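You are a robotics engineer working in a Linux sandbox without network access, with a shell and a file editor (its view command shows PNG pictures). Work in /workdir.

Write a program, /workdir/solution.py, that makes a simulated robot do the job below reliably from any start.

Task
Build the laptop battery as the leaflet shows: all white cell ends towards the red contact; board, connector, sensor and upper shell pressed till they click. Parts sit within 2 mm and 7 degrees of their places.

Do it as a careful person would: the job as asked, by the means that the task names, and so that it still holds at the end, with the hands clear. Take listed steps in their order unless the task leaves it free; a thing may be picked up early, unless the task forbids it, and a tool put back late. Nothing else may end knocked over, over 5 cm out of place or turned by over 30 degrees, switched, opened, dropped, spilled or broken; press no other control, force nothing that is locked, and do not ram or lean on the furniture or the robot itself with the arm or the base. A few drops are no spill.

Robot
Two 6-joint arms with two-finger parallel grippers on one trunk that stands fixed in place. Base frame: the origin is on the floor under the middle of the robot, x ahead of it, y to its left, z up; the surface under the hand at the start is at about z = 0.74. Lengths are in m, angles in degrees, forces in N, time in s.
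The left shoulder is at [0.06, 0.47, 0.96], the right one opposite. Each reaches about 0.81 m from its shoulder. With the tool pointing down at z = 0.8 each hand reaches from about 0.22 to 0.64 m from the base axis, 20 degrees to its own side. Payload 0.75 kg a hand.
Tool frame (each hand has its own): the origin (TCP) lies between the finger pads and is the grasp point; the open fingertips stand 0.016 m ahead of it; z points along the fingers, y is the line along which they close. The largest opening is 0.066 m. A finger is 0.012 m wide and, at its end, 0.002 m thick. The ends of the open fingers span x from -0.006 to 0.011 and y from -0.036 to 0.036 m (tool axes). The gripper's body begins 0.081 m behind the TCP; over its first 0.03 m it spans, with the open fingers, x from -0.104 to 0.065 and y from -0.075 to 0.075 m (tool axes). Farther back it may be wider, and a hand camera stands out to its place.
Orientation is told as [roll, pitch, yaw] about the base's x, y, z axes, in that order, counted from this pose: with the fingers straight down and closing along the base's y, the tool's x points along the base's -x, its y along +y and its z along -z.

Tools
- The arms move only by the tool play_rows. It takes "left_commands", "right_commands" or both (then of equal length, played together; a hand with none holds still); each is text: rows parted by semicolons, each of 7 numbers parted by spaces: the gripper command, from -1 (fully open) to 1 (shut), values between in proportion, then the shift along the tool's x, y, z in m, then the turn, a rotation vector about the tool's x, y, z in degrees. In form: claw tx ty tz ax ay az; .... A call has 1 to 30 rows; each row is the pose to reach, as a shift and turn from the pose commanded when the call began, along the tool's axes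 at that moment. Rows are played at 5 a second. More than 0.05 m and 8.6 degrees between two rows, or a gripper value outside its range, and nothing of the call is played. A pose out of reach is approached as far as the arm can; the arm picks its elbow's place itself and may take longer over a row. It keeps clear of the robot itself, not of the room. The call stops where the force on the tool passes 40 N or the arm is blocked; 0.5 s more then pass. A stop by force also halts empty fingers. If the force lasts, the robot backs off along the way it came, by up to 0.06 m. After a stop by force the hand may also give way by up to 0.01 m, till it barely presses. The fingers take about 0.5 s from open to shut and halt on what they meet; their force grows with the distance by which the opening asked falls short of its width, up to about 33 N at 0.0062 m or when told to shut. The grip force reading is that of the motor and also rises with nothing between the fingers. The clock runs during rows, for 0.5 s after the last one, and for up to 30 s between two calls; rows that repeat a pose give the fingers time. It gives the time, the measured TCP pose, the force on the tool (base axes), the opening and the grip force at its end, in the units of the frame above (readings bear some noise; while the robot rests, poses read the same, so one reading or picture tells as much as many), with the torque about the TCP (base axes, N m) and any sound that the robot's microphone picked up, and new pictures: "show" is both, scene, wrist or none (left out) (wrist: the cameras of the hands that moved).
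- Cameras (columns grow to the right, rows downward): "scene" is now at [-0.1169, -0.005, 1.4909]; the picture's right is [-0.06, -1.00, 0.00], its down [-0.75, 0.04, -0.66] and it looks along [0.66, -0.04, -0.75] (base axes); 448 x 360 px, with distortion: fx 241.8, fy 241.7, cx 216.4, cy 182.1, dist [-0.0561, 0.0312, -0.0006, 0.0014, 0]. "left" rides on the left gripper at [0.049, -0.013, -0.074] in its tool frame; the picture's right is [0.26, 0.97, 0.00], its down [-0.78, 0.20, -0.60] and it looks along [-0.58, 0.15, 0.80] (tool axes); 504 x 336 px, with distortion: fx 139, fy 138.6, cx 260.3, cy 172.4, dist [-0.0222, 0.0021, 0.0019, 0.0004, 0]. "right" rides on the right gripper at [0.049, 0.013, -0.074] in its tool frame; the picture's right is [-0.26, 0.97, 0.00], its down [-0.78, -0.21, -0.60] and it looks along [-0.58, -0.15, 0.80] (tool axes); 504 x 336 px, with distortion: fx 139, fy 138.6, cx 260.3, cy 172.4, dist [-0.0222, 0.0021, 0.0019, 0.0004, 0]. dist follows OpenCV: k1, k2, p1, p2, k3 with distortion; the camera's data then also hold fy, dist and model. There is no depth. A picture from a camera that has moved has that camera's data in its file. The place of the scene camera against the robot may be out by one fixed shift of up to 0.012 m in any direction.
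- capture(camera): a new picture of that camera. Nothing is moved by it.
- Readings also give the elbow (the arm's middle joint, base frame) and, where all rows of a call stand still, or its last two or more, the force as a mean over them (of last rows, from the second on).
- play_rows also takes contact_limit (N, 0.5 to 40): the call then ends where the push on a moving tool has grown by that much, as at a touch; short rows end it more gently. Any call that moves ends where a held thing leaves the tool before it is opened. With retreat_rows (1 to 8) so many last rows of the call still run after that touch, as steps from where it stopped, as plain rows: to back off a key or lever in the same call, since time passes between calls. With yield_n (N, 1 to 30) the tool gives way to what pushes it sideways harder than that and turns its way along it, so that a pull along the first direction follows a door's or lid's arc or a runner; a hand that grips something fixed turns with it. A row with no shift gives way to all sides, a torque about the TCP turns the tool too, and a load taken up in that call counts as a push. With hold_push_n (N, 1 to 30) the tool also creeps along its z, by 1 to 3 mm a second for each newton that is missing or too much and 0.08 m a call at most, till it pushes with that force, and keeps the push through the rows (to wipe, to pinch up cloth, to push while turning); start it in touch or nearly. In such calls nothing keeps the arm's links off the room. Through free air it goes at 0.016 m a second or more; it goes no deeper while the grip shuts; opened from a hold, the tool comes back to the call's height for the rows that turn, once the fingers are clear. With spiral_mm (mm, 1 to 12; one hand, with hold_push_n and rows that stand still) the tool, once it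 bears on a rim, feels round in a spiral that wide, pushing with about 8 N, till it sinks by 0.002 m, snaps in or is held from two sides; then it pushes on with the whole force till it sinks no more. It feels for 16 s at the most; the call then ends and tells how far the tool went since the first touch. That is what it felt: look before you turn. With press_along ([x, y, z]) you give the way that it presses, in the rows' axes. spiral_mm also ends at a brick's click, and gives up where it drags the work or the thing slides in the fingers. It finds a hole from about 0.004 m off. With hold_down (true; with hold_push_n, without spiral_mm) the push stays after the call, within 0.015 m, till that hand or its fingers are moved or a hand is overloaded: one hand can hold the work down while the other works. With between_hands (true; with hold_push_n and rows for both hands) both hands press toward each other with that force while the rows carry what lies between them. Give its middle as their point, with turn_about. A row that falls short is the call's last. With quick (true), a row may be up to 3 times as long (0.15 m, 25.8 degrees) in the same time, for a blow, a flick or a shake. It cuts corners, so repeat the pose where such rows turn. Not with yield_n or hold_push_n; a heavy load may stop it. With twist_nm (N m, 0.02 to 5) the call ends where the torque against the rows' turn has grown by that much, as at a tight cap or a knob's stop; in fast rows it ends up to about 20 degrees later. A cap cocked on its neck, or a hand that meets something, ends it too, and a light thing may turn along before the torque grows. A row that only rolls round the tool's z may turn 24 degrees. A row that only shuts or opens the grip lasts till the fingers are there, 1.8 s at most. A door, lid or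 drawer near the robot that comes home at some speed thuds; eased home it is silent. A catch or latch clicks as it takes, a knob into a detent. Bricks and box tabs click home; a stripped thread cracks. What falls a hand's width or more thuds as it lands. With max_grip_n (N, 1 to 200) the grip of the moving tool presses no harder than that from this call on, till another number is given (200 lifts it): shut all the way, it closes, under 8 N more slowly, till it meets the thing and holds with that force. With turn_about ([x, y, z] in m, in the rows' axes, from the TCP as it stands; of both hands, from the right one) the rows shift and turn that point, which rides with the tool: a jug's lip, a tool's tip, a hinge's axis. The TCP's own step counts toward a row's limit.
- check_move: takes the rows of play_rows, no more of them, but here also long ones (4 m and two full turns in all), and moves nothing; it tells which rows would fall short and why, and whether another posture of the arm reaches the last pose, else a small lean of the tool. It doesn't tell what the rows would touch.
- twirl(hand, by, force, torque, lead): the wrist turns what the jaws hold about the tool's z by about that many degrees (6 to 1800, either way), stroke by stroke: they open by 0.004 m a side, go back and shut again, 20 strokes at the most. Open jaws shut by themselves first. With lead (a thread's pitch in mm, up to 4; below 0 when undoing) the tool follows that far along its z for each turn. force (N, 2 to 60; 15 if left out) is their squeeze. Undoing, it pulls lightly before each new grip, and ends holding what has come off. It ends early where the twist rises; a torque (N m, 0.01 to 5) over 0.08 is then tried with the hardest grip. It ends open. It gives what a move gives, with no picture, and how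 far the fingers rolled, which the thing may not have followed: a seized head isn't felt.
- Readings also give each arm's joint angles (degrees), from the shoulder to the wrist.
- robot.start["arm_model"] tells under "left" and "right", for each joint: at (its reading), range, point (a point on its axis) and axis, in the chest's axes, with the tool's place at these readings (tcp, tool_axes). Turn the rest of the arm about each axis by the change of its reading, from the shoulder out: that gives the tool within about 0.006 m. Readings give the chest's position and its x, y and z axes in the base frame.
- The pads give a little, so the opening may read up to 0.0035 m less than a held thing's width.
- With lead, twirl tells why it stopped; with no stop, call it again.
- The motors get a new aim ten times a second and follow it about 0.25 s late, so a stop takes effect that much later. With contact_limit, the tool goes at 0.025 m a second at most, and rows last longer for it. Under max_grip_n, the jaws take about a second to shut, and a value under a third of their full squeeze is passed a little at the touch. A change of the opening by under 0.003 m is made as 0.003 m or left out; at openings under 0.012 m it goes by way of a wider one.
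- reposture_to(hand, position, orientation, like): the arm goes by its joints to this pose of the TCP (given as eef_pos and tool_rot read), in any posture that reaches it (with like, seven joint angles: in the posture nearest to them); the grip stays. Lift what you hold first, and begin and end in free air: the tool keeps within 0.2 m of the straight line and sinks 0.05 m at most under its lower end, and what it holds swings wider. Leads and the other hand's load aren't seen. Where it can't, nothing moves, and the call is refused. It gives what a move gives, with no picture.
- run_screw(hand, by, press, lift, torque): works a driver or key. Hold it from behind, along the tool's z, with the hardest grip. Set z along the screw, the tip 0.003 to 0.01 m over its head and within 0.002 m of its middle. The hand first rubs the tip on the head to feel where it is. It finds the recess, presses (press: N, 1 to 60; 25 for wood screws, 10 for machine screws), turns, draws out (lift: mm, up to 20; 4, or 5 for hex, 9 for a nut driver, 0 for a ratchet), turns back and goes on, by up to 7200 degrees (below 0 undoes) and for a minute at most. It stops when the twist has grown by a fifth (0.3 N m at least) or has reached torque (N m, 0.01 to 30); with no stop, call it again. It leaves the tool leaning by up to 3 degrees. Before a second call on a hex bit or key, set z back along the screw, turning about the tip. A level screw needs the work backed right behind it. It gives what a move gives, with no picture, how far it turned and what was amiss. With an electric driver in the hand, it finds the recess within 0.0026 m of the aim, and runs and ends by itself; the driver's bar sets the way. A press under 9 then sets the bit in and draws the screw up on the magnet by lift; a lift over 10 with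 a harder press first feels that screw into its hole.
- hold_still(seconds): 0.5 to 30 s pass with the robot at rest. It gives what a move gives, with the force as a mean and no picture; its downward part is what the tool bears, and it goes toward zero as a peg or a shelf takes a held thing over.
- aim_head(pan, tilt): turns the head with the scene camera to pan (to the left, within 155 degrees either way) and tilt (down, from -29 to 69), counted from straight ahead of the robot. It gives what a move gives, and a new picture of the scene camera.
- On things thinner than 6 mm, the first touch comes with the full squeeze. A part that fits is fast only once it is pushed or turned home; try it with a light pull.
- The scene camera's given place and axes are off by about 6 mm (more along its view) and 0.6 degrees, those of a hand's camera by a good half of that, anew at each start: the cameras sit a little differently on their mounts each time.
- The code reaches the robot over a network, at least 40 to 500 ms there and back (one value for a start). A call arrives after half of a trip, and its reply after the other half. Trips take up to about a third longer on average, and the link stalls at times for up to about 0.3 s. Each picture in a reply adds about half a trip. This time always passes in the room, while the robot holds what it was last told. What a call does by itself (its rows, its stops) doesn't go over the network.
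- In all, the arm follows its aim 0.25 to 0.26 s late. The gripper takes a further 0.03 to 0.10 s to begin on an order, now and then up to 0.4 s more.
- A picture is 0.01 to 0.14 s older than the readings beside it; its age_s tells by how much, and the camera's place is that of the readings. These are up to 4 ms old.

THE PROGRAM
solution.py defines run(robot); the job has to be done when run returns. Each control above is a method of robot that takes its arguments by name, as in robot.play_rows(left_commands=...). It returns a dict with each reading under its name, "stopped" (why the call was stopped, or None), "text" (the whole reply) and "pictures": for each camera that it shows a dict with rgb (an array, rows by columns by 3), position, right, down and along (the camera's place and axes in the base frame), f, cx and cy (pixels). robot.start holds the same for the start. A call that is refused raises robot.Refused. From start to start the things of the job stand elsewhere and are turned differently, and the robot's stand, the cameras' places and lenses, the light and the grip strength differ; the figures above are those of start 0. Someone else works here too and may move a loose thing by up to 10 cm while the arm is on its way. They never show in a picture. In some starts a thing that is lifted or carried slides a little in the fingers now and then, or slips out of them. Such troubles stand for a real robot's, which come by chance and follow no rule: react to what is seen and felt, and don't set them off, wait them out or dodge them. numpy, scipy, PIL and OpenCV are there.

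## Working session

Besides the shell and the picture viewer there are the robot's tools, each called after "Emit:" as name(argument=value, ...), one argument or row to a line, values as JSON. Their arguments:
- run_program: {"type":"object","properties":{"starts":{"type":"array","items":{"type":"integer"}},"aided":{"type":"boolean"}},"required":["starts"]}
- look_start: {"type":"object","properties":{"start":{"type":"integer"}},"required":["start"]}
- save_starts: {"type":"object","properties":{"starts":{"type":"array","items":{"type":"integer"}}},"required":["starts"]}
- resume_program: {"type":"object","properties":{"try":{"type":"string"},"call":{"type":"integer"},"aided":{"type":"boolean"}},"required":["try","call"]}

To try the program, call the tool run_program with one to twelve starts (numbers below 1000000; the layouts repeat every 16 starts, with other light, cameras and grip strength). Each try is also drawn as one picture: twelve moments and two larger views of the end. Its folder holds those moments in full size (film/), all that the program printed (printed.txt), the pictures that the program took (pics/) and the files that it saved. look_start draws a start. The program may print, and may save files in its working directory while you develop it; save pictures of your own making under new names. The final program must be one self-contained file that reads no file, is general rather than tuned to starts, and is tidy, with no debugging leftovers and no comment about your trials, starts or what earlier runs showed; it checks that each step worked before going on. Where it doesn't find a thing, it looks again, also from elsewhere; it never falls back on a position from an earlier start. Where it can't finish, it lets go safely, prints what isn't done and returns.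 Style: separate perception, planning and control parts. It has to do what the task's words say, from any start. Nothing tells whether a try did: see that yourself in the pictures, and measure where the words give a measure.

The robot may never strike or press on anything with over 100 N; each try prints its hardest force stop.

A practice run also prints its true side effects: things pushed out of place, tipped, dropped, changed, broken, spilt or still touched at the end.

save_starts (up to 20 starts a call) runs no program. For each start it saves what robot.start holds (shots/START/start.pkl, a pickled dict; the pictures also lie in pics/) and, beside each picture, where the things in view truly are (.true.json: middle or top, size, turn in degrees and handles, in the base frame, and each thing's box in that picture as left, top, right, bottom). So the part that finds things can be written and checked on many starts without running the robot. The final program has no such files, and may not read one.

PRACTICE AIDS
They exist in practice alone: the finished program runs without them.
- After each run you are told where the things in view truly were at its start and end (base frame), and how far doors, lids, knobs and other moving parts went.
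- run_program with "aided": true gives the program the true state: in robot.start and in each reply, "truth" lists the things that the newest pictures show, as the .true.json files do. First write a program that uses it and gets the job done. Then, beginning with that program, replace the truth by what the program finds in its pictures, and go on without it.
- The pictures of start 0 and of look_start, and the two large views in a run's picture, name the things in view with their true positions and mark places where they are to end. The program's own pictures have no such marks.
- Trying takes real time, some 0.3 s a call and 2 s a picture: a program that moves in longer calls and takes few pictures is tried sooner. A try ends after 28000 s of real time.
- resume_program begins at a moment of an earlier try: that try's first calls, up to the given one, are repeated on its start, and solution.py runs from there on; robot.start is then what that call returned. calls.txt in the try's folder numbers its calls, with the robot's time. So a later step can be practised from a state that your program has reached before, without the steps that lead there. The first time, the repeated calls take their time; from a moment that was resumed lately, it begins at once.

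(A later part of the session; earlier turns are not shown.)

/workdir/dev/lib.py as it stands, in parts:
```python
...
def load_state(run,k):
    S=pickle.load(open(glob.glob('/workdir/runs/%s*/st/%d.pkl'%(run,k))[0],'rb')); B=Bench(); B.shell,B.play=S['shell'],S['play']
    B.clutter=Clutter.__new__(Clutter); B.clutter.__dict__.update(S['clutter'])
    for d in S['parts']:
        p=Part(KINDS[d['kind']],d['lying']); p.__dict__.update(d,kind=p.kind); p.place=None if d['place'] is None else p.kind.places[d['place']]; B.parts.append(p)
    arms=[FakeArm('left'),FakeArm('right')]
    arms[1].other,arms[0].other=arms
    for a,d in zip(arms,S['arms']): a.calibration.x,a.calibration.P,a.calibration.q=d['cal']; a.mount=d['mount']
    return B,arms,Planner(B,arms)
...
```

Emit:
run_program(
  starts=[248,249,250,251,252,253,254,255,256,257,258,259],
)

```text
start 248: the program ran to its end; ended at 1246 s after 649 calls; force stops 0; side effects: none; picture: runs/030_start248/film.png
truly, at the start (base frame, m): minus contact middle [0.424, -0.252, 0.755], turned -87.0 degrees; bridge contact middle [0.426, -0.299, 0.755], turned -87.0 degrees; bridge contact middle [0.49, -0.248, 0.755], turned -87.0 degrees; plus contact middle [0.492, -0.296, 0.755], turned -87.0 degrees; battery cell middle [0.335, 0.21, 0.755], turned 6.0 degrees; battery cell middle [0.311, -0.014, 0.749], turned 157.0 degrees; battery cell middle [0.465, 0.104, 0.749], turned 180.0 degrees; battery cell middle [0.338, 0.115, 0.754], turned 70.0 degrees; battery cell middle [0.287, 0.07, 0.749], turned 110.0 degrees; battery cell middle [0.623, 0.219, 0.749], turned 1.0 degrees; control board middle [0.31, -0.278, 0.743], turned 168.0 degrees; connector middle [0.328, -0.145, 0.743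], turned -117.0 degrees; heat sensor middle [0.619, -0.172, 0.743], turned -116.0 degrees; upper battery shell middle [0.566, -0.02, 0.747], turned 90.0 degrees; cell rest middle [0.448, 0.17, 0.745], turned -90.0 degrees; lower battery shell middle [0.448, -0.04, 0.746], turned -90.0 degrees
truly, at the end (base frame, m): bridge contact middle [0.444, -0.004, 0.751], turned 90.0 degrees; bridge contact middle [0.444, -0.075, 0.751], turned 90.0 degrees; battery cell middle [0.432, 0.031, 0.751], turned -90.0 degrees; battery cell middle [0.455, -0.039, 0.751], turned -90.0 degrees; battery cell middle [0.432, -0.039, 0.751], turned -90.0 degrees; battery cell middle [0.454, 0.031, 0.751], turned -90.0 degrees; battery cell middle [0.455, -0.11, 0.751], turned -90.0 degrees; battery cell middle [0.433, -0.109, 0.751], turned -90.0 degrees; control board middle [0.47, 0.011, 0.751], turned 90.0 degrees; connector middle [0.47, -0.095, 0.754], turned 90.0 degrees; heat sensor middle [0.47, -0.131, 0.751], turned 89.0 degrees; upper battery shell middle [0.448, -0.04, 0.756], turned -90.0 degrees; red lead middle [0.352, -0.385, 0.742]; white tray middle [0.418, 0.35, 0.757], turned -90.0 degrees; wide red plug middle [0.45, -0.36, 0.744], turned -90.0 degrees; yellow lead middle [0.352, -0.505, 0.742]
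The battery is built.

start 249: the program ran to its end; ended at 1567 s after 758 calls; force stops 0; side effects: none; picture: runs/030_start249/film.png
truly, at the start (base frame, m): minus contact middle [0.406, -0.231, 0.755], turned -90.0 degrees; bridge contact middle [0.406, -0.279, 0.755], turned -90.0 degrees; bridge contact middle [0.472, -0.231, 0.755], turned -90.0 degrees; plus contact middle [0.472, -0.279, 0.755], turned -90.0 degrees; battery cell middle [0.372, 0.184, 0.755], turned -90.0 degrees; battery cell middle [0.399, -0.036, 0.749], turned -122.0 degrees; battery cell middle [0.418, -0.136, 0.749], turned -64.0 degrees; battery cell middle [0.662, 0.082, 0.749], turned 6.0 degrees; battery cell middle [0.654, 0.164, 0.749], turned 131.0 degrees; battery cell middle [0.408, 0.063, 0.749], turned 162.0 degrees; control board middle [0.658, -0.239, 0.743], turned 60.0 degrees; connector middle [0.338, 0.057, 0.743], turned 146.0 degrees; heat sensor middle [0.398, -0.384, 0.743], turned 179.0 degrees; upper battery shell middle [0.661, -0.062, 0.747], turned -80.0 degrees; lower battery shell middle [0.498, -0.04, 0.746], turned -90.0 degrees; red lead middle [0.402, -0.385, 0.742]
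truly, at the end (base frame, m): bridge contact middle [0.493, -0.005, 0.751], turned 90.0 degrees; bridge contact middle [0.493, -0.075, 0.751], turned 90.0 degrees; plus contact middle [0.493, -0.147, 0.751], turned -90.0 degrees; battery cell middle [0.482, 0.03, 0.751], turned -90.0 degrees; battery cell middle [0.482, -0.04, 0.751], turned -90.0 degrees; battery cell middle [0.481, -0.11, 0.751], turned -90.0 degrees; upper battery shell middle [0.498, -0.04, 0.756], turned -90.0 degrees; red lead middle [0.402, -0.385, 0.742]; yellow lead middle [0.402, -0.505, 0.742]; white tray middle [0.468, 0.35, 0.757], turned -90.0 degrees; wide red plug middle [0.5, -0.36, 0.744], turned -90.0 degrees; wide yellow plug middle [0.5, -0.48, 0.744], turned -90.0 degrees; contact rest middle [0.498, -0.256, 0.745], turned -90.0 degrees; slim yellow plug middle [0.5, -0.53, 0.744], turned -90.0 degrees; cell rest middle [0.472, 0.184, 0.745], turned -90.0 degrees; blue lead middle [0.402, -0.625, 0.742]
The battery is built.

start 250: the program ran to its end; ended at 1661 s after 963 calls; force stops 1, the hardest at 40 N; side effects: none; picture: runs/030_start250/film.png
truly, at the start (base frame, m): minus contact middle [0.412, -0.136, 0.755], turned -92.0 degrees; bridge contact middle [0.41, -0.184, 0.755], turned -92.0 degrees; bridge contact middle [0.478, -0.138, 0.755], turned -92.0 degrees; plus contact middle [0.476, -0.186, 0.755], turned -92.0 degrees; battery cell middle [0.376, 0.098, 0.749], turned 21.0 degrees; battery cell middle [0.438, 0.27, 0.755], turned 90.0 degrees; battery cell middle [0.436, -0.035, 0.749], turned 94.0 degrees; battery cell middle [0.388, 0.153, 0.749], turned -167.0 degrees; battery cell middle [0.326, 0.247, 0.749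], turned 51.0 degrees; battery cell middle [0.411, 0.194, 0.749], turned 174.0 degrees; control board middle [0.339, -0.1, 0.743], turned -86.0 degrees; connector middle [0.351, -0.009, 0.743], turned -1.0 degrees; heat sensor middle [0.361, 0.041, 0.743], turned -45.0 degrees; upper battery shell middle [0.63, 0.049, 0.747], turned -88.0 degrees; lower battery shell middle [0.498, 0.06, 0.746], turned -90.0 degrees; cell rest middle [0.498, 0.27, 0.745], turned -90.0 degrees
truly, at the end (base frame, m): connector middle [0.519, 0.005, 0.754], turned 90.0 degrees; upper battery shell middle [0.498, 0.06, 0.756], turned -90.0 degrees; yellow lead middle [0.402, -0.405, 0.742]; red lead middle [0.402, -0.285, 0.742]; blue lead middle [0.402, -0.525, 0.742]; white tray middle [0.468, 0.45, 0.757], turned -90.0 degrees; wide yellow plug middle [0.5, -0.38, 0.744], turned -90.0 degrees; slim yellow plug middle [0.5, -0.43, 0.744], turned -90.0 degrees; slim red plug middle [0.5, -0.31, 0.744], turned -90.0 degrees; cell rest middle [0.498, 0.27, 0.745], turned -90.0 degrees; wide blue plug middle [0.5, -0.5, 0.744], turned -90.0 degrees; wide red plug middle [0.5, -0.26, 0.744], turned -90.0 degrees; slim blue plug middle [0.5, -0.55, 0.744], turned -90.0 degrees; contact rest middle [0.503, -0.164, 0.745], turned -92.0 degrees; white phone middle [0.653, -0.342, 0.816], turned -90.0 degrees; pink phone middle [0.653, -0.424, 0.816], turned -90.0 degrees
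The battery is built.

start 251: the program ran to its end; ended at 1575 s after 737 calls; force stops 0; side effects: none; picture: runs/030_start251/film.png
truly, at the start (base frame, m): minus contact middle [0.405, -0.115, 0.755], turned -98.0 degrees; bridge contact middle [0.399, -0.162, 0.755], turned -98.0 degrees; bridge contact middle [0.471, -0.124, 0.755], turned -98.0 degrees; plus contact middle [0.464, -0.171, 0.755], turned -98.0 degrees; battery cell middle [0.355, 0.105, 0.749], turned 2.0 degrees; battery cell middle [0.644, 0.218, 0.752], turned 153.0 degrees; battery cell middle [0.437, 0.101, 0.749], turned -84.0 degrees; battery cell middle [0.331, 0.295, 0.749], turned 178.0 degrees; battery cell middle [0.4, -0.01, 0.749], turned 124.0 degrees; battery cell middle [0.71, 0.329, 0.749], turned 96.0 degrees; control board middle [0.645, -0.131, 0.747], turned -139.0 degrees; connector middle [0.423, 0.174, 0.743], turned 65.0 degrees; heat sensor middle [0.355, -0.279, 0.743], turned -1.0 degrees; upper battery shell middle [0.592, 0.062, 0.747], turned -92.0 degrees; contact rest middle [0.493, -0.151, 0.745], turned -98.0 degrees; lower battery shell middle [0.498, 0.06, 0.746], turned -90.0 degrees
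truly, at the end (base frame, m): connector middle [0.519, 0.006, 0.754], turned 89.0 degrees; upper battery shell middle [0.498, 0.06, 0.756], turned -90.0 degrees; yellow lead middle [0.402, -0.405, 0.742]; red lead middle [0.402, -0.285, 0.742]; blue lead middle [0.402, -0.525, 0.742]; white tray middle [0.468, 0.45, 0.757], turned -90.0 degrees; wide yellow plug middle [0.5, -0.38, 0.744], turned -90.0 degrees; slim yellow plug middle [0.5, -0.43, 0.744], turned -90.0 degrees; cell rest middle [0.498, 0.27, 0.745], turned -90.0 degrees; slim red plug middle [0.5, -0.31, 0.744], turned -90.0 degrees; wide blue plug middle [0.5, -0.5, 0.744], turned -90.0 degrees; wide red plug middle [0.5, -0.26, 0.744], turned -90.0 degrees; slim blue plug middle [0.5, -0.55, 0.744], turned -90.0 degrees; pink phone middle [0.653, -0.424, 0.816], turned -90.0 degrees; white phone middle [0.653, -0.342, 0.816], turned -90.0 degrees; contact rest middle [0.493, -0.151, 0.745], turned -98.0 degrees
The battery is built.

start 252: the program ran to its end; ended at 1297 s after 663 calls; force stops 0; side effects: none; picture: runs/030_start252/film.png
truly, at the start (base frame, m): minus contact middle [0.34, -0.241, 0.755], turned -81.0 degrees; bridge contact middle [0.348, -0.289, 0.755], turned -81.0 degrees; bridge contact middle [0.405, -0.231, 0.755], turned -81.0 degrees; plus contact middle [0.413, -0.278, 0.755], turned -81.0 degrees; battery cell middle [0.297, -0.008, 0.749], turned 89.0 degrees; battery cell middle [0.274, 0.142, 0.749], turned -80.0 degrees; battery cell middle [0.329, 0.069, 0.749], turned -151.0 degrees; battery cell middle [0.673, 0.179, 0.749], turned -157.0 degrees; battery cell middle [0.508, 0.17, 0.755], turned -90.0 degrees; battery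 cell middle [0.453, 0.116, 0.755], turned 118.0 degrees; control board middle [0.359, -0.041, 0.743], turned 111.0 degrees; connector middle [0.342, -0.195, 0.747], turned 46.0 degrees; heat sensor middle [0.596, -0.219, 0.743], turned 26.0 degrees; upper battery shell middle [0.566, -0.026, 0.747], turned -101.0 degrees; wide red plug middle [0.45, -0.36, 0.744], turned -90.0 degrees; contact rest middle [0.435, -0.25, 0.745], turned -81.0 degrees
truly, at the end (base frame, m): bridge contact middle [0.443, -0.075, 0.751], turned 90.0 degrees; bridge contact middle [0.443, -0.005, 0.751], turned 90.0 degrees; plus contact middle [0.443, -0.146, 0.751], turned -90.0 degrees; battery cell middle [0.454, -0.04, 0.751], turned -90.0 degrees; battery cell middle [0.453, -0.11, 0.751], turned -90.0 degrees; battery cell middle [0.454, 0.03, 0.751], turned -90.0 degrees; battery cell middle [0.431, -0.11, 0.751], turned -90.0 degrees; battery cell middle [0.432, -0.04, 0.751], turned -90.0 degrees; battery cell middle [0.431, 0.03, 0.751], turned -90.0 degrees; control board middle [0.469, 0.011, 0.751], turned 90.0 degrees; connector middle [0.469, -0.096, 0.755], turned 90.0 degrees; heat sensor middle [0.469, -0.131, 0.751], turned 91.0 degrees; upper battery shell middle [0.448, -0.04, 0.756], turned -90.0 degrees; red lead middle [0.352, -0.385, 0.742]; yellow lead middle [0.352, -0.505, 0.742]; white tray middle [0.418, 0.35, 0.757], turned -90.0 degrees
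The battery is built.

start 253: the program ran to its end; ended at 1870 s after 858 calls; force stops 0; side effects: none; picture: runs/030_start253/film.png
truly, at the start (base frame, m): minus contact middle [0.392, -0.208, 0.755], turned -102.0 degrees; bridge contact middle [0.382, -0.255, 0.755], turned -102.0 degrees; bridge contact middle [0.456, -0.221, 0.755], turned -102.0 degrees; plus contact middle [0.447, -0.268, 0.755], turned -102.0 degrees; battery cell middle [0.308, 0.223, 0.749], turned -148.0 degrees; battery cell middle [0.409, 0.126, 0.755], turned -28.0 degrees; battery cell middle [0.31, -0.064, 0.749], turned 128.0 degrees; battery cell middle [0.374, -0.003, 0.749], turned 101.0 degrees; battery cell middle [0.585, 0.098, 0.749], turned 179.0 degrees; battery cell middle [0.305, 0.039, 0.749], turned 136.0 degrees; control board middle [0.535, -0.208, 0.749], turned 127.0 degrees; connector middle [0.611, -0.255, 0.748], turned 47.0 degrees; heat sensor middle [0.384, -0.074, 0.743], turned -68.0 degrees; upper battery shell middle [0.563, -0.04, 0.747], turned -90.0 degrees; red lead middle [0.352, -0.385, 0.742]; wide red plug middle [0.45, -0.36, 0.744], turned -90.0 degrees
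truly, at the end (base frame, m): minus contact middle [0.444, 0.065, 0.751], turned 90.0 degrees; bridge contact middle [0.444, -0.005, 0.751], turned 90.0 degrees; plus contact middle [0.444, -0.145, 0.751], turned -90.0 degrees; battery cell middle [0.433, -0.041, 0.751], turned -90.0 degrees; battery cell middle [0.433, 0.03, 0.751], turned -90.0 degrees; battery cell middle [0.433, -0.11, 0.751], turned -90.0 degrees; upper battery shell middle [0.448, -0.04, 0.756], turned -90.0 degrees; red lead middle [0.352, -0.385, 0.742]; white tray middle [0.418, 0.35, 0.757], turned -90.0 degrees; yellow lead middle [0.352, -0.505, 0.742]; wide red plug middle [0.45, -0.36, 0.744], turned -90.0 degrees; slim red plug middle [0.45, -0.41, 0.744], turned -90.0 degrees; wide yellow plug middle [0.45, -0.48, 0.744], turned -90.0 degrees; contact rest middle [0.476, -0.251, 0.745], turned -102.0 degrees; slim yellow plug middle [0.45, -0.53, 0.744], turned -90.0 degrees; white phone middle [0.603, -0.442, 0.816], turned -90.0 degrees
The battery is built.

start 254: the program ran to its end; ended at 1434 s after 840 calls; force stops 0; side effects: none; picture: runs/030_start254/film.png
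truly, at the start (base frame, m): minus contact middle [0.328, -0.088, 0.755], turned -81.0 degrees; bridge contact middle [0.336, -0.135, 0.755], turned -81.0 degrees; bridge contact middle [0.393, -0.077, 0.755], turned -81.0 degrees; plus contact middle [0.401, -0.124, 0.755], turned -81.0 degrees; battery cell middle [0.43, 0.297, 0.755], turned 99.0 degrees; battery cell middle [0.288, 0.329, 0.749], turned 25.0 degrees; battery cell middle [0.32, 0.097, 0.749], turned -83.0 degrees; battery cell middle [0.286, 0.164, 0.749], turned -166.0 degrees; battery cell middle [0.622, 0.315, 0.749], turned 45.0 degrees; battery cell middle [0.361, 0.233, 0.749], turned 80.0 degrees; control board middle [0.507, -0.223, 0.743], turned 29.0 degrees; connector middle [0.374, 0.039, 0.743], turned -47.0 degrees; heat sensor middle [0.637, -0.114, 0.743], turned -161.0 degrees; upper battery shell middle [0.578, 0.119, 0.747], turned -102.0 degrees; lower battery shell middle [0.448, 0.11, 0.746], turned -90.0 degrees; cell rest middle [0.448, 0.32, 0.745], turned -90.0 degrees
truly, at the end (base frame, m): connector middle [0.469, 0.056, 0.754], turned 89.0 degrees; upper battery shell middle [0.448, 0.11, 0.756], turned -90.0 degrees; yellow lead middle [0.352, -0.355, 0.742]; blue lead middle [0.352, -0.475, 0.742]; cell rest middle [0.448, 0.32, 0.745], turned -90.0 degrees; slim yellow plug middle [0.45, -0.38, 0.744], turned -90.0 degrees; wide blue plug middle [0.45, -0.45, 0.744], turned -90.0 degrees; wide yellow plug middle [0.45, -0.33, 0.744], turned -90.0 degrees; red lead middle [0.349, -0.237, 0.742]; white tray middle [0.418, 0.5, 0.757], turned -90.0 degrees; slim blue plug middle [0.45, -0.5, 0.744], turned -90.0 degrees; slim red plug middle [0.445, -0.258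, 0.744], turned -87.0 degrees; wide red plug middle [0.45, -0.21, 0.744], turned -90.0 degrees; pink phone middle [0.603, -0.374, 0.816], turned -90.0 degrees; black phone middle [0.603, -0.456, 0.816], turned -90.0 degrees; white phone middle [0.603, -0.292, 0.816], turned -90.0 degrees
The battery is built.

start 255: the program ran to its end; ended at 1426 s after 732 calls; force stops 0; side effects: none; picture: runs/030_start255/film.png
truly, at the start (base frame, m): minus contact middle [0.338, -0.13, 0.755], turned -88.0 degrees; bridge contact middle [0.34, -0.178, 0.755], turned -88.0 degrees; bridge contact middle [0.404, -0.127, 0.755], turned -88.0 degrees; plus contact middle [0.406, -0.175, 0.755], turned -88.0 degrees; battery cell middle [0.613, 0.223, 0.749], turned -93.0 degrees; battery cell middle [0.348, 0.014, 0.749], turned -37.0 degrees; battery cell middle [0.593, 0.313, 0.749], turned -45.0 degrees; battery cell middle [0.339, 0.125, 0.749], turned -105.0 degrees; battery cell middle [0.451, 0.232, 0.755], turned 39.0 degrees; battery cell middle [0.508, 0.284, 0.755], turned 99.0 degrees; control board middle [0.481, -0.281, 0.746], turned -103.0 degrees; connector middle [0.283, -0.025, 0.743], turned 5.0 degrees; heat sensor middle [0.345, -0.061, 0.743], turned 100.0 degrees; upper battery shell middle [0.554, 0.06, 0.747], turned 93.0 degrees; contact rest middle [0.431, -0.15, 0.745], turned -88.0 degrees; lower battery shell middle [0.448, 0.06, 0.746], turned -90.0 degrees
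truly, at the end (base frame, m): connector middle [0.47, 0.005, 0.755], turned 90.0 degrees; upper battery shell middle [0.448, 0.06, 0.756], turned -90.0 degrees; yellow lead middle [0.352, -0.405, 0.742]; red lead middle [0.35, -0.285, 0.742]; white tray middle [0.418, 0.45, 0.757], turned -90.0 degrees; wide yellow plug middle [0.45, -0.38, 0.744], turned -90.0 degrees; blue lead middle [0.352, -0.525, 0.742]; cell rest middle [0.409, 0.268, 0.745], turned -81.0 degrees; slim yellow plug middle [0.45, -0.43, 0.744], turned -90.0 degrees; slim red plug middle [0.449, -0.31, 0.744], turned -90.0 degrees; wide red plug middle [0.447, -0.26, 0.744], turned -91.0 degrees; wide blue plug middle [0.45, -0.5, 0.744], turned -90.0 degrees; slim blue plug middle [0.45, -0.55, 0.744], turned -90.0 degrees; white phone middle [0.603, -0.342, 0.816], turned -90.0 degrees; pink phone middle [0.603, -0.424, 0.816], turned -90.0 degrees; contact rest middle [0.431, -0.15, 0.745], turned -87.0 degrees
The battery is built.

start 256: the program ran to its end; ended at 1422 s after 742 calls; force stops 0; side effects: none; picture: runs/030_start256/film.png
truly, at the start (base frame, m): minus contact middle [0.356, -0.234, 0.755], turned -92.0 degrees; bridge contact middle [0.354, -0.282, 0.755], turned -92.0 degrees; bridge contact middle [0.422, -0.237, 0.755], turned -92.0 degrees; plus contact middle [0.42, -0.285, 0.755], turned -92.0 degrees; battery cell middle [0.295, 0.164, 0.749], turned -115.0 degrees; battery cell middle [0.345, -0.05, 0.749], turned 151.0 degrees; battery cell middle [0.45, 0.186, 0.755], turned 93.0 degrees; battery cell middle [0.659, 0.077, 0.749], turned -94.0 degrees; battery cell middle [0.324, 0.027, 0.749], turned 70.0 degrees; battery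 cell middle [0.614, 0.176, 0.752], turned -45.0 degrees; control board middle [0.363, -0.311, 0.749], turned -174.0 degrees; connector middle [0.298, -0.125, 0.743], turned -122.0 degrees; heat sensor middle [0.658, -0.179, 0.743], turned 39.0 degrees; upper battery shell middle [0.581, -0.06, 0.747], turned -84.0 degrees; contact rest middle [0.447, -0.262, 0.745], turned -92.0 degrees; wide red plug middle [0.45, -0.36, 0.744], turned -90.0 degrees
truly, at the end (base frame, m): upper battery shell middle [0.448, -0.04, 0.756], turned -90.0 degrees; red lead middle [0.352, -0.385, 0.742]; white tray middle [0.418, 0.35, 0.757], turned -90.0 degrees; yellow lead middle [0.352, -0.505, 0.742]; wide red plug middle [0.45, -0.36, 0.744], turned -90.0 degrees; slim red plug middle [0.45, -0.41, 0.744], turned -90.0 degrees; wide yellow plug middle [0.45, -0.48, 0.744], turned -90.0 degrees; contact rest middle [0.447, -0.262, 0.745], turned -92.0 degrees; slim yellow plug middle [0.45, -0.53, 0.744], turned -90.0 degrees; white phone middle [0.603, -0.442, 0.816], turned -90.0 degrees; blue lead middle [0.352, -0.625, 0.742]; wide blue plug middle [0.45, -0.6, 0.744], turned -90.0 degrees; screen spray middle [0.598, 0.425, 0.796], turned -90.0 degrees; cell rest middle [0.472, 0.168, 0.745], turned -89.0 degrees; dust brush middle [0.598, 0.35, 0.782], turned -90.0 degrees; pink phone middle [0.603, -0.524, 0.816], turned -90.0 degrees
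The battery is built.

start 257: the program ran to its end; ended at 1128 s after 596 calls; force stops 0; side effects: none; picture: runs/030_start257/film.png
truly, at the start (base frame, m): minus contact middle [0.383, -0.114, 0.755], turned -97.0 degrees; bridge contact middle [0.378, -0.162, 0.755], turned -97.0 degrees; bridge contact middle [0.449, -0.122, 0.755], turned -97.0 degrees; plus contact middle [0.443, -0.169, 0.755], turned -97.0 degrees; battery cell middle [0.362, 0.009, 0.749], turned -24.0 degrees; battery cell middle [0.348, 0.262, 0.755], turned -88.0 degrees; battery cell middle [0.652, 0.174, 0.749], turned -104.0 degrees; battery cell middle [0.342, 0.123, 0.749], turned 15.0 degrees; battery cell middle [0.28, 0.186, 0.749], turned -87.0 degrees; battery cell middle [0.3, 0.281, 0.749], turned 85.0 degrees; control board middle [0.592, -0.121, 0.749], turned -30.0 degrees; connector middle [0.3, -0.188, 0.743], turned -46.0 degrees; heat sensor middle [0.283, 0.004, 0.743], turned -120.0 degrees; upper battery shell middle [0.563, 0.052, 0.747], turned -93.0 degrees; cell rest middle [0.449, 0.256, 0.745], turned -89.0 degrees; lower battery shell middle [0.448, 0.06, 0.746], turned -90.0 degrees
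truly, at the end (base frame, m): connector middle [0.469, 0.005, 0.754], turned 90.0 degrees; upper battery shell middle [0.448, 0.06, 0.756], turned -90.0 degrees; yellow lead middle [0.352, -0.405, 0.742]; red lead middle [0.352, -0.285, 0.742]; white tray middle [0.418, 0.45, 0.757], turned -90.0 degrees; wide yellow plug middle [0.45, -0.38, 0.744], turned -90.0 degrees; blue lead middle [0.352, -0.525, 0.742]; slim yellow plug middle [0.45, -0.43, 0.744], turned -90.0 degrees; slim red plug middle [0.45, -0.31, 0.744], turned -90.0 degrees; cell rest middle [0.449, 0.256, 0.745], turned -89.0 degrees; wide blue plug middle [0.45, -0.5, 0.744], turned -90.0 degrees; wide red plug middle [0.45, -0.26, 0.744], turned -90.0 degrees; slim blue plug middle [0.45, -0.55, 0.744], turned -90.0 degrees; pink phone middle [0.603, -0.424, 0.816], turned -90.0 degrees; white phone middle [0.603, -0.342, 0.816], turned -90.0 degrees; swab tube middle [0.598, 0.375, 0.78], turned -90.0 degrees
The battery is built.

start 258: the program ran to its end; ended at 1958 s after 930 calls; force stops 0; side effects: none; picture: runs/030_start258/film.png
truly, at the start (base frame, m): minus contact middle [0.328, -0.295, 0.755], turned -89.0 degrees; bridge contact middle [0.329, -0.343, 0.755], turned -89.0 degrees; bridge contact middle [0.394, -0.294, 0.755], turned -89.0 degrees; plus contact middle [0.395, -0.342, 0.755], turned -89.0 degrees; battery cell middle [0.394, 0.054, 0.749], turned 179.0 degrees; battery cell middle [0.282, 0.135, 0.749], turned -77.0 degrees; battery cell middle [0.361, -0.065, 0.749], turned -135.0 degrees; battery cell middle [0.628, -0.053, 0.749], turned -88.0 degrees; battery cell middle [0.34, -0.167, 0.749], turned 152.0 degrees;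 battery cell middle [0.666, 0.144, 0.749], turned 115.0 degrees; control board middle [0.528, -0.418, 0.743], turned 120.0 degrees; connector middle [0.631, -0.214, 0.743], turned -105.0 degrees; heat sensor middle [0.304, -0.048, 0.743], turned 49.0 degrees; upper battery shell middle [0.533, -0.071, 0.747], turned -86.0 degrees; contact rest middle [0.421, -0.317, 0.745], turned -89.0 degrees; lower battery shell middle [0.448, -0.09, 0.746], turned -90.0 degrees
truly, at the end (base frame, m): minus contact middle [0.444, 0.016, 0.751], turned 90.0 degrees; bridge contact middle [0.444, -0.126, 0.751], turned -89.0 degrees; plus contact middle [0.444, -0.197, 0.751], turned -90.0 degrees; battery cell middle [0.455, -0.161, 0.751], turned -90.0 degrees; battery cell middle [0.433, -0.021, 0.751], turned -90.0 degrees; battery cell middle [0.455, -0.02, 0.751], turned -90.0 degrees; battery cell middle [0.432, -0.161, 0.751], turned -90.0 degrees; battery cell middle [0.455, -0.091, 0.751], turned -90.0 degrees; battery cell middle [0.432, -0.091, 0.751], turned -90.0 degrees; control board middle [0.47, -0.039, 0.751], turned 90.0 degrees; connector middle [0.47, -0.145, 0.755], turned 90.0 degrees; upper battery shell middle [0.584, -0.041, 0.747], turned -81.0 degrees; red lead middle [0.352, -0.435, 0.742]; contact rest middle [0.421, -0.318, 0.745], turned -88.0 degrees; white tray middle [0.418, 0.3, 0.757], turned -90.0 degrees; wide red plug middle [0.45, -0.41, 0.744], turned -90.0 degrees
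Stopped: the upper battery shell could not be fitted.
Not done: upper battery shell.

start 259: the program ran to its end; ended at 1506 s after 751 calls; force stops 0; side effects: none; picture: runs/030_start259/film.png
truly, at the start (base frame, m): minus contact middle [0.373, -0.139, 0.755], turned -83.0 degrees; bridge contact middle [0.379, -0.187, 0.755], turned -83.0 degrees; bridge contact middle [0.439, -0.131, 0.755], turned -83.0 degrees; plus contact middle [0.444, -0.179, 0.755], turned -83.0 degrees; battery cell middle [0.288, 0.158, 0.749], turned 178.0 degrees; battery cell middle [0.287, 0.2, 0.749], turned -171.0 degrees; battery cell middle [0.364, 0.16, 0.749], turned -99.0 degrees; battery cell middle [0.301, 0.098, 0.749], turned -38.0 degrees; battery cell middle [0.353, -0.004, 0.749], turned 69.0 degrees; battery cell middle [0.591, 0.201, 0.749], turned 49.0 degrees; control board middle [0.638, -0.129, 0.743], turned -87.0 degrees; connector middle [0.291, -0.022, 0.743], turned -45.0 degrees; heat sensor middle [0.311, -0.214, 0.743], turned -175.0 degrees; upper battery shell middle [0.578, 0.053, 0.747], turned -93.0 degrees; lower battery shell middle [0.448, 0.06, 0.746], turned -90.0 degrees; cell rest middle [0.448, 0.27, 0.745], turned -90.0 degrees
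truly, at the end (base frame, m): connector middle [0.469, 0.005, 0.754], turned 90.0 degrees; upper battery shell middle [0.448, 0.06, 0.756], turned -90.0 degrees; yellow lead middle [0.352, -0.405, 0.742]; red lead middle [0.352, -0.285, 0.742]; blue lead middle [0.352, -0.525, 0.742]; white tray middle [0.418, 0.45, 0.757], turned -90.0 degrees; wide yellow plug middle [0.45, -0.38, 0.744], turned -90.0 degrees; slim yellow plug middle [0.45, -0.43, 0.744], turned -90.0 degrees; cell rest middle [0.448, 0.27, 0.745], turned -90.0 degrees; slim red plug middle [0.45, -0.31, 0.744], turned -90.0 degrees; wide blue plug middle [0.45, -0.5, 0.744], turned -90.0 degrees; wide red plug middle [0.45, -0.26, 0.744], turned -90.0 degrees; slim blue plug middle [0.45, -0.55, 0.744], turned -90.0 degrees; pink phone middle [0.603, -0.424, 0.816], turned -90.0 degrees; white phone middle [0.603, -0.342, 0.816], turned -90.0 degrees; swab tube middle [0.598, 0.375, 0.78], turned -90.0 degrees
The battery is built.
```

```bash
cd /workdir; ls runs/030_start258/pics | tail -130 | tr '\n' ' '; tail -5 runs/030_start258/calls.txt; cat runs/030_start258/printed.txt; cat dev/full.py
```

```text
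901_right.json 901_right.png 902_right.json 902_right.png 903_right.json 903_right.png 904_right.json 904_right.png 906_scene.json 906_scene.png 907_left.json 907_left.png 909_left.json 909_left.png 910_left.json 910_left.png 911_left.json 911_left.png 912_left.json 912_left.png 913_left.json 913_left.png 914_left.json 914_left.png 916_right.json 916_right.png 918_right.json 918_right.png 920_right.json 920_right.png 921_right.json 921_right.png 922_right.json 922_right.png 923_right.json 923_right.png 924_right.json 924_right.png 926_scene.json 926_scene.png 927_left.json 927_left.png 929_left.json 929_left.png 931_left.json 931_left.png 933_left.json 933_left.png 934_left.json 934_left.png 935_left.json 935_left.png 936_left.json 936_left.png 938_right.json 938_right.png 940_right.json 940_right.png 941_right.json 941_right.png 943_right.json 943_right.png 944_right.json 944_right.png 945_right.json 945_right.png 946_right.json 946_right.png 948_scene.json 948_scene.png 949_left.json 949_left.png 950_left.json 950_left.png 952_left.json 952_left.png 953_left.json 953_left.png 954_left.json 954_left.png 955_left.json 955_left.png 956_left.json 956_left.png 958_right.json 958_right.png 959_right.json 959_right.png 961_right.json 961_right.png 963_right.json 963_right.png 964_right.json 964_right.png 965_right.json 965_right.png 966_right.json 966_right.png 968_scene.json 968_scene.png 969_left.json 969_left.png 970_left.json 970_left.png 971_left.json 971_left.png 973_left.json 973_left.png 974_left.json 974_left.png 975_left.json 975_left.png 976_left.json 976_left.png 978_right.json 978_right.png 979_right.json 979_right.png 980_right.json 980_right.png 982_right.json 982_right.png 983_right.json 983_right.png 984_right.json 984_right.png 985_right.json 985_right.png 987_scene.json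 987_scene.png 926 1950.7 s play_rows
927 1953.1 s play_rows
928 1955.1 s play_rows
929 1957.7 s play_rows
930 1957.8 s capture
Stopped: the upper battery shell could not be fitted.
Not done: upper battery shell.
# full.py RUN fit ids... : whole pictures (turned) with the shell and nest as believed
import sys
from cases import *
run=sys.argv[1]; ids=list(map(int,sys.argv[2:])); ims=[]
for c in cases(run):
    if c['fit'] in ids:
        v=view_of(c,c['views'][-1]); k=KINDS[c['kind']]
        px=v.project(apply(c['shell'],np.concatenate(NEST.corners))); px=px[np.isfinite(px).all(1)]
        lo,hi=px.min(0).clip(0),px.max(0).clip(max=(503,335)); m=(lo+hi)/2; size=660; h=min(max(hi-lo)/2+6,120); z=-size/2/h
        M=np.array([[z,0,size/2-z*m[0]],[0,z,size/2-z*m[1]]])
        im=cv2.warpAffine(v.rgb.clip(0,255).astype(np.uint8)[:,:,::-1],M,(size,size),flags=cv2.INTER_CUBIC); im=((im/255.)**.6*255).astype(np.uint8)
        draw(im,M,v,[(SHELL,c['shell'])],v.hand+[(NEST,c['shell'])]); draw(im,M,v,[(NEST,c['shell'])],v.hand+[(SHELL,c['shell'])],(0,255,0))
        cv2.putText(im,c['name'],(3,13),0,.45,(0,255,255),1); ims.append(im)
while len(ims)%2: ims.append(ims[0]*0)
cv2.imwrite('/workdir/v/a.png',np.vstack([np.hstack(ims[i:i+2]) for i in range(0,len(ims),2)]))
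```

View /workdir/runs/030_start258/film.png

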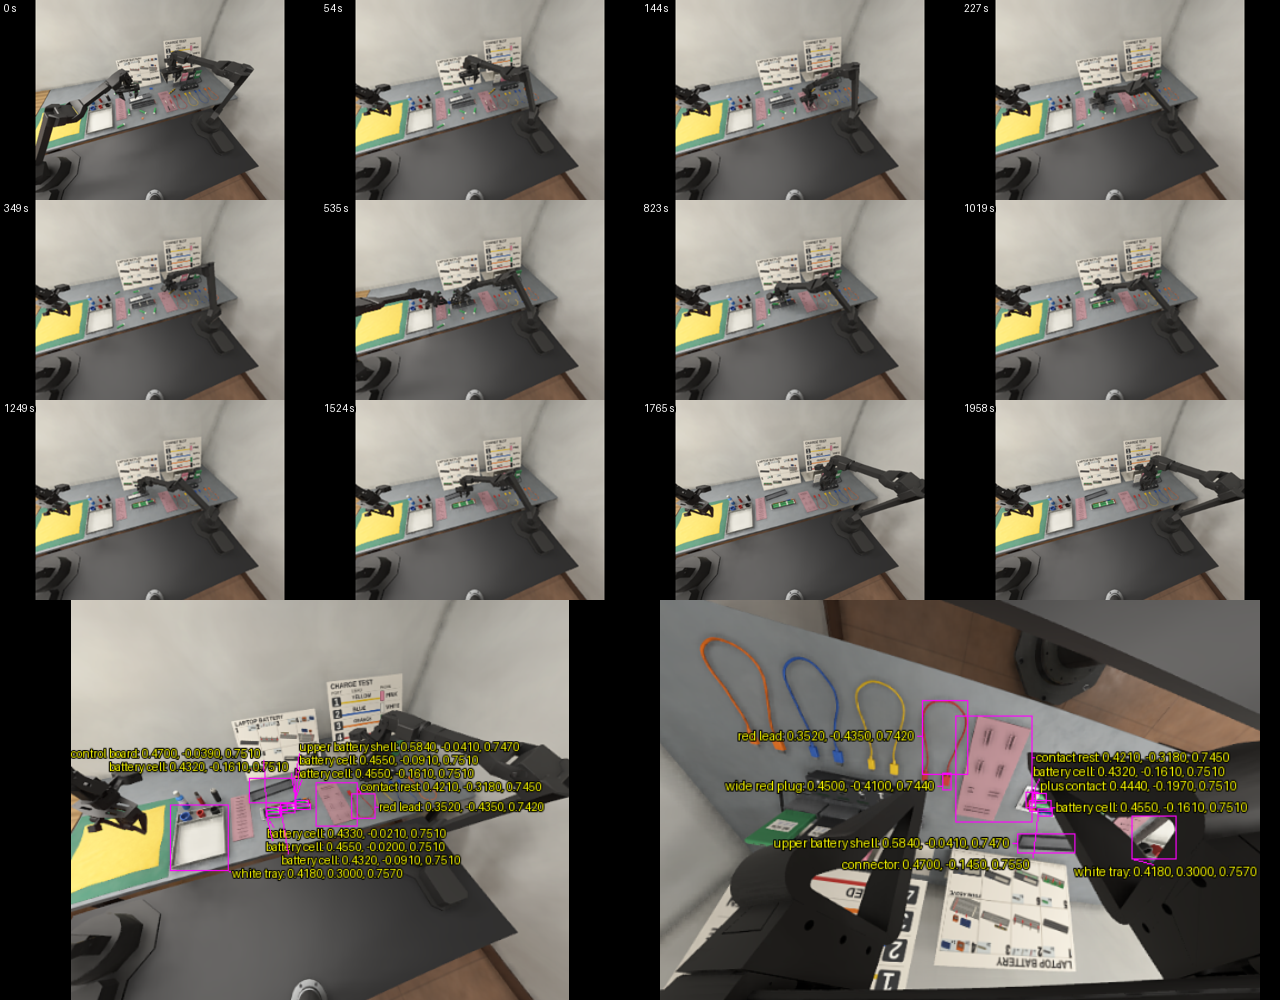

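```bash
cd /workdir; cat > dev/sheet.py <<'E'
# sheet.py RUN a b [cols]: the program's own pictures a..b, turned
import sys,glob,os,cv2,numpy as np
run=sys.argv[1]; ids=sys.argv[2]
if '-' in ids: a,b=map(int,ids.split('-')); want=lambda n:a<=n<=b
else: s=set(map(int,ids.split(','))); want=lambda n:n in s
cols=int(sys.argv[3]) if len(sys.argv)>3 else 4; W=1400//cols; H=W*2//3; ims=[]
for f in sorted(glob.glob(glob.glob('/workdir/runs/%s*'%run)[0]+'/pics/*.png'),key=lambda f:int(os.path.basename(f).split('_')[0])):
    n=int(os.path.basename(f).split('_')[0])
    if want(n):
        im=cv2.imread(f); im=im if 'scene' in f else im[::-1,::-1]
        im=((cv2.resize(im,(W,H),interpolation=cv2.INTER_AREA if W<504 else cv2.INTER_CUBIC)/255.)**.7*255).astype(np.uint8)
        cv2.putText(im,os.path.basename(f)[:-4],(3,13),0,.45,(0,255,255),1); ims.append(im)
while len(ims)%cols: ims.append(ims[0]*0)
cv2.imwrite('/workdir/v/a.png',np.vstack([np.hstack(ims[i:i+cols]) for i in range(0,len(ims),cols)])); print(len(ims))
E
awk '$2>1150 && $2<1420' runs/030_start258/calls.txt | awk '{printf "%s:%s ", $1,$2}'; echo; ls runs/030_start258/pics | grep png | sort -n | awk -F_ '$1>720 && $1<880' | tr '\n' ' '; cat runs/030_start258/pics/901_right.json
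```

```text
604:1152.7 605:1155.7 606:1156.5 607:1160.9 608:1163.4 609:1165.0 610:1166.0 611:1167.8 612:1169.1 613:1170.3 614:1171.7 615:1172.7 616:1174.4 617:1176.0 618:1177.4 619:1184.6 620:1186.2 621:1188.3 622:1189.3 623:1190.2 624:1191.2 625:1192.8 626:1197.2 627:1198.3 628:1199.3 629:1200.7 630:1202.1 631:1207.5 632:1209.5 633:1212.2 634:1213.2 635:1214.2 636:1215.3 637:1216.9 638:1217.9 639:1218.9 640:1219.8 641:1221.4 642:1222.4 643:1223.4 644:1224.6 645:1226.8 646:1231.7 647:1234.3 648:1236.2 649:1237.2 650:1238.2 651:1239.1 652:1240.1 653:1241.1 654:1242.3 655:1243.7 656:1244.6 657:1245.6 658:1246.8 659:1248.4 660:1249.3 661:1250.3 662:1251.3 663:1252.7 664:1253.7 665:1254.7 666:1255.8 667:1257.8 668:1264.7 669:1269.3 670:1270.5 671:1275.4 672:1276.4 673:1277.3 674:1278.3 675:1279.3 676:1280.5 677:1282.1 678:1283.1 679:1284.1 680:1285.1 681:1286.1 682:1287.0 683:1288.0 684:1289.8 685:1294.2 686:1295.5 687:1296.5 688:1297.9 689:1299.5 690:1305.2 691:1309.8 692:1311.6 693:1314.8 694:1316.5 695:1317.9 696:1318.9 697:1320.7 698:1322.3 699:1324.9 700:1326.3 701:1327.1 702:1328.3 703:1330.3 704:1334.9 705:1335.7 706:1336.5 707:1340.5 708:1345.1 709:1346.7 710:1351.1 711:1355.0 712:1359.5 713:1360.5 714:1365.2 715:1366.8 716:1370.4 717:1370.4 718:1378.4 719:1383.0 720:1385.6 721:1386.9 722:1387.9 723:1388.9 724:1390.7 725:1392.3 726:1397.4 727:1399.2 728:1401.7 729:1403.3 730:1404.3 731:1405.3 732:1406.3 733:1408.1 734:1409.5 735:1410.5 736:1412.3 737:1414.0 738:1415.0 739:1416.0 740:1416.9 741:1418.9 
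724_right.png 730_right.png 743_right.png 746_right.png 747_right.png 753_right.png 754_right.png 762_left.png 764_left.png 766_right.png 768_right.png 770_right.png 772_scene.png 773_right.png 774_right.png 780_right.png 782_right.png 783_right.png 791_right.png 803_right.png 806_right.png 807_right.png 815_right.png 817_right.png 818_right.png 833_left.png 837_left.png 848_right.png 853_left.png 858_left.png 860_left.png 862_right.png 863_right.png 865_right.png 867_scene.png 868_left.png 869_left.png 871_left.png 872_left.png 873_left.png 874_left.png 875_left.png 877_right.png 878_right.png {"position": [0.2893, -0.3735, 1.041], "right": [0.7743, 0.6328, -0.0054], "down": [0.5216, -0.6332, 0.5718], "along": [0.3585, -0.4455, -0.8203], "f": 139.0, "cx": 260.3, "cy": 172.4, "fy": 138.6, "dist": [-0.0222, 0.0021, 0.0019, 0.0004, 0], "model": "radial", "age_s": 0.028}
```

```bash
cd /workdir; python3 dev/sheet.py 030_start258 753-865 5
```

```text
30
```

View /workdir/v/a.png

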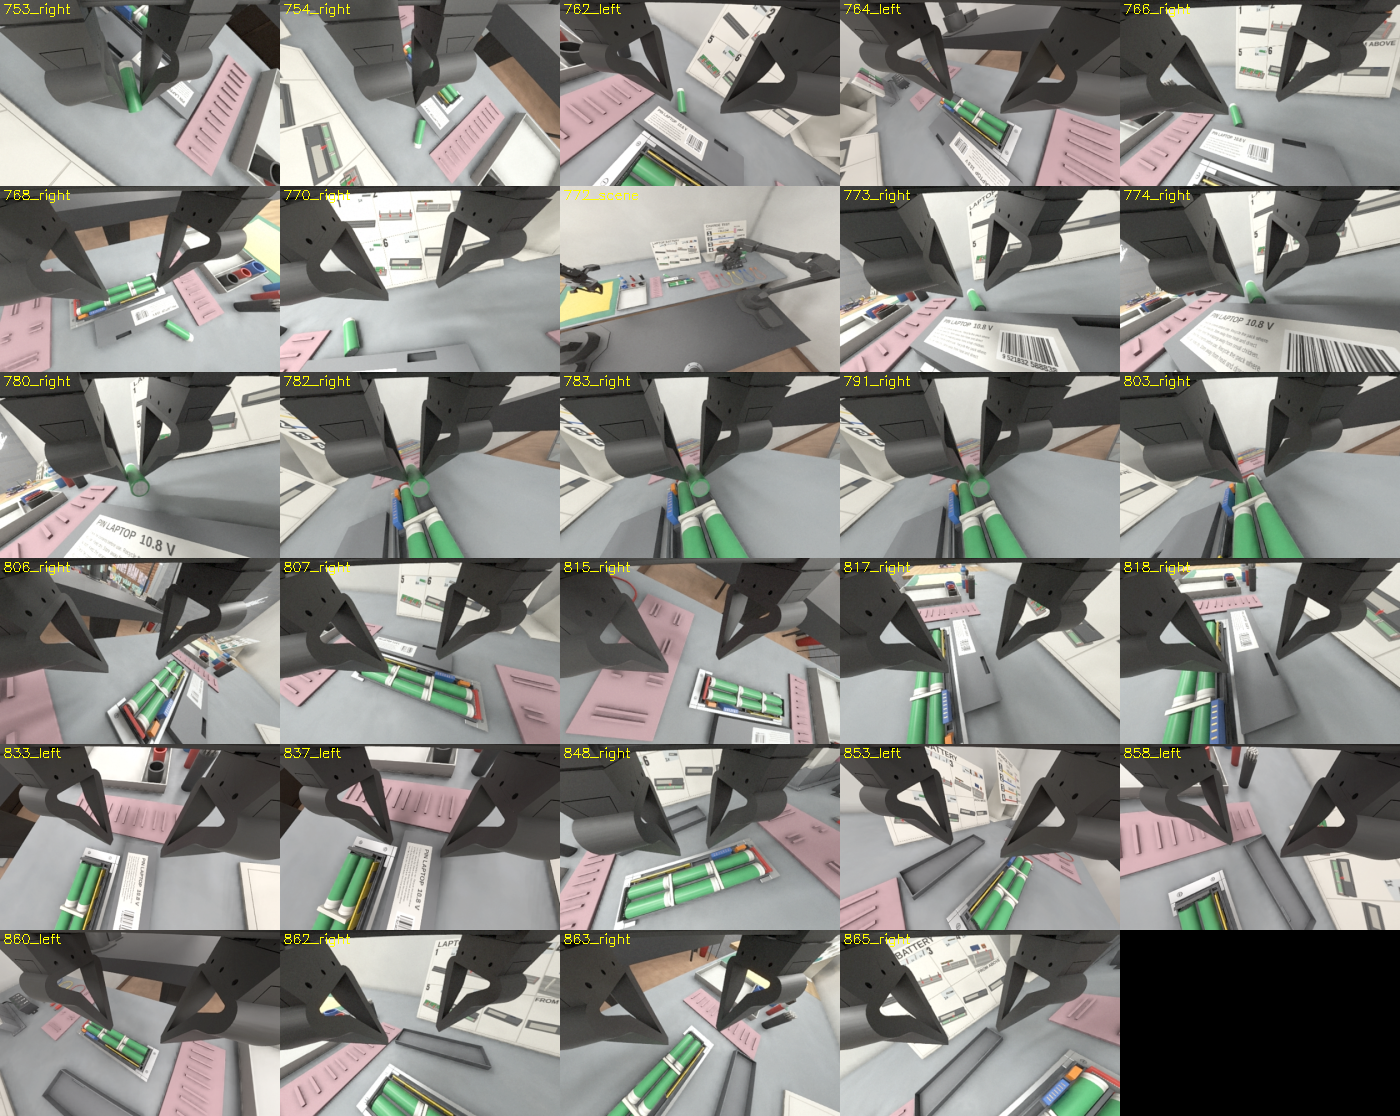

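```bash
cd /workdir; cat dev/trace.py | cut -c1-220; grep -h "plan upper" runs/02*/log.txt | grep "True" | head
```

```text
import pickle, time, os
np.set_printoptions(suppress=True,linewidth=220,precision=2)
TR=dict(calls=[],fits=[],t0=time.time(),ims=[],n=0,verbose=True)
def trace_call(arm,free):
    TR['calls'].append((arm.side,arm.chain.inverse(arm.command),arm.q.copy(),arm.way.copy(),free,arm.reply['t'],np.r_[arm.reply[arm.side+'_wrist_force'],arm.reply[arm.side+'_wrist_torque']],arm.gap,arm.opening))
    TR['t']=arm.reply['t']
    txt=[l for l in arm.reply['text'].split('\n') if any(k in l for k in('sound','click','thud','crack','heard'))]
    if txt: note('SOUND',txt)
    if arm.reply['stopped']: note('STOPPED',str(arm.reply['stopped'])[:160].replace('\n',' '))
    if 'out of reach' in arm.reply['text']: note('SHORT',[l[:170] for l in arm.reply['text'].split('\n') if 'out of reach' in l])
    if truth_of(arm.reply): TR['truth']=truth_of(arm.reply)
def fmt(a):
    if hasattr(a,'_fields'): return ' '.join('%s %.1f'%x for x in zip(a._fields,a))
    if isinstance(a,np.ndarray): return '['+' '.join('%.1f'%x for x in a.ravel())+']'
    if isinstance(a,list) and a and isinstance(a[0],tuple): return ' '.join('('+','.join(str(x) if not isinstance(x,(float,np.floating)) else '%g'%round(float(x),2) for x in t)+')' for t in a)
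    return str(a)
def note(*a):
    with open('log.txt','a') as f: print('[%d %.0f]'%(TR['robot']._n,TR.get('t',0)),*map(fmt,a),file=f)
def trace_start(job):
    TR['robot']=job.rig.robot; TR['job']=job
    if 'dev_start' in globals(): dev_start(job)
def state_of(job):
    B=job.bench
    return dict(n=TR['robot']._n,shell=B.shell,play=B.play,clutter=B.clutter.__dict__,
        parts=[dict(p.__dict__,kind=KINDS.index(p.kind),holder=None,place=None if p.place is None else [q is p.place for q in p.kind.places].index(True)) for p in B.parts],
        arms=[dict(cal=(a.calibration.x,a.calibration.P,a.calibration.q),lag=(a.lag.x,a.lag.P),mount=a.mount,gain=a.gain,way=a.way,opening=a.opening,command=a.command) for a in job.rig.arms])
def trace_step(job,kind,place):
    k=[p is place for _,p in job.steps].index(True); note('=== STEP',k,kind.name,'cpu %.0f'%time.process_time())
    os.makedirs('st',exist_ok=True); pickle.dump(state_of(job),open('st/%d.pkl'%k,'wb'))
def picture_of(view,bodies,others=(),label='',size=330,focus=None):
    o=Outline(view,bodies,others,400)
    px=o.locate(o.edges(bodies))[0] if len(o.edge) else np.array([[0,0],[view.width,view.height]])
    lo,hi=px.min(0)-10,px.max(0)+10
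    if focus is not None: lo,hi=focus[:2],focus[2:]
    c,h=(np.add(lo,hi))/2,max(np.subtract(hi,lo).max()/2,35); z=size/(2*h)
    M=np.array([[-z,0,size/2+z*c[0]],[0,-z,size/2+z*c[1]]])
    im=cv2.warpAffine(view.rgb.clip(0,255).astype(np.uint8)[:,:,::-1],M,(size,size),flags=cv2.INTER_CUBIC)
    im=((im/255.)**.7*255).astype(np.uint8)
    for u,v in px@M[:,:2].T+M[:,2]:
        if 0<=u<size-1 and 0<=v<size-1: im[int(v+.5),int(u+.5)]=(255,0,255)
    cv2.putText(im,label,(3,13),0,.42,(0,255,255),1)
    return im
def keep_image(im):
    os.makedirs('fit',exist_ok=True); cv2.imwrite('fit/%03d.jpg'%TR['n'],im,[cv2.IMWRITE_JPEG_QUALITY,92]); TR['n']+=1
def trace_fit(tag,fit,*more):
    if not TR['verbose']: return
    view,place,others=fit.sights[-1]
    note(' fit',TR['n'],tag,'agr %.2f len %d'%(fit.agreement,fit.length),fit.x[:6],*more)
    keep_image(picture_of(view,place(fit.x),others,'%d %s %.2f'%(TR['n'],tag,fit.agreement)))
def trace_end():
    pickle.dump(TR['calls'],open('calls.pkl','wb')); note('real %.0f cpu %.0f'%(time.time()-TR['t0'],time.process_time()))
def truth_of(o):
    t=o.get('truth',[]); return t['things'] if isinstance(t,dict) else t
def truth_pose(t):
    T=shift(np.array(t['centre'])*1000); n=t['name']
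    if 'contact' in n: return T@turn(Z,t['yaw'])
    if n in('control board','connector','heat sensor'): return T@turn(Z,t['yaw']+270)@turn(Y,t['tilt'])
    return T@turn(Z,t['yaw']+90)@turn(X,0)
LIMIT,STEP_LIMIT=3600,900
class Enough(BaseException): pass
def trace_view(view): view.n=TR['robot']._n; view.truth=truth_of(view.arm.reply); view.side=view.arm.side; view.gain=view.arm.gain
def trace_move(job):
    if TR.get('t',0)>LIMIT or TR.get('t',0)-TR['t_step']>STEP_LIMIT: note('OUT OF TIME'); trace_end(); raise Enough
_step=trace_step
def trace_step(job,kind,place): TR['t_step']=TR.get('t',0); _step(job,kind,place)
_run=run
def run(robot):
    try: _run(robot)
    except Enough: print('out of time')
TR['cases']=[]
def true_frame(B):
    y=min((-90,-40,10,60,110,160),key=lambda y:abs(y-B.shell[1,3])); x=min((448,498),key=lambda x:abs(x-B.shell[0,3]))
    return B.shell@shift(-x,-y,-740)
def trace_case(B,part,views,spread,bodies,tag,T,seen):
    start=bodies(np.zeros(len(spread)),UPRIGHT)[0][1]; v=views[-1]; F=true_frame(B); true=None
    ts=[t for t in v.truth if t['name']==part.kind.name]
    if ts:
        t=min(ts,key=lambda t:np.linalg.norm(apply(F,np.array(t['centre'])*1000)-start[:3,3])); c=apply(F,np.array(t['centre'])*1000)
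        true=dict(t,at=c); d=T[:3,3]-c
        note('   truth',tag,'err',d,'tool',d@v.tool[:3,:3],'start off %.1f'%np.linalg.norm(start[:3,3]-c),'tilt',t['tilt'],'' if seen else 'UNSEEN')
    TR['cases'].append(dict(fit=TR['n']-1,tag=tag,kind=KINDS.index(part.kind),start=start,T=T,seen=seen,spread=np.array(spread),true=true,F=F,shell=B.shell,twins=part.twins,
        in_hand=part.in_hand,holder_gap=part.holder.gap if part.holder else None,others=[(KINDS.index(p.kind),p.pose) for p in B.parts if p is not part],
        views=[dict(n=w.n,side=w.side,pose=w.pose,tool=w.tool,gap=w.gap,gain=w.gain,q=w.q) for w in views]))
_end=trace_end
def trace_end(): pickle.dump(TR['cases'],open('cases.pkl','wb')); _end()
import sys, traceback
def trace_tag():
    f=sys._getframe(2)
    while f:
        n={'locate':'lying','locate_held':'held','locate_offered':'offered'}.get(f.f_code.co_name)
        if n: return n
        f=f.f_back
def trace_error(): note('ERROR',traceback.format_exc()); print(traceback.format_exc())
```

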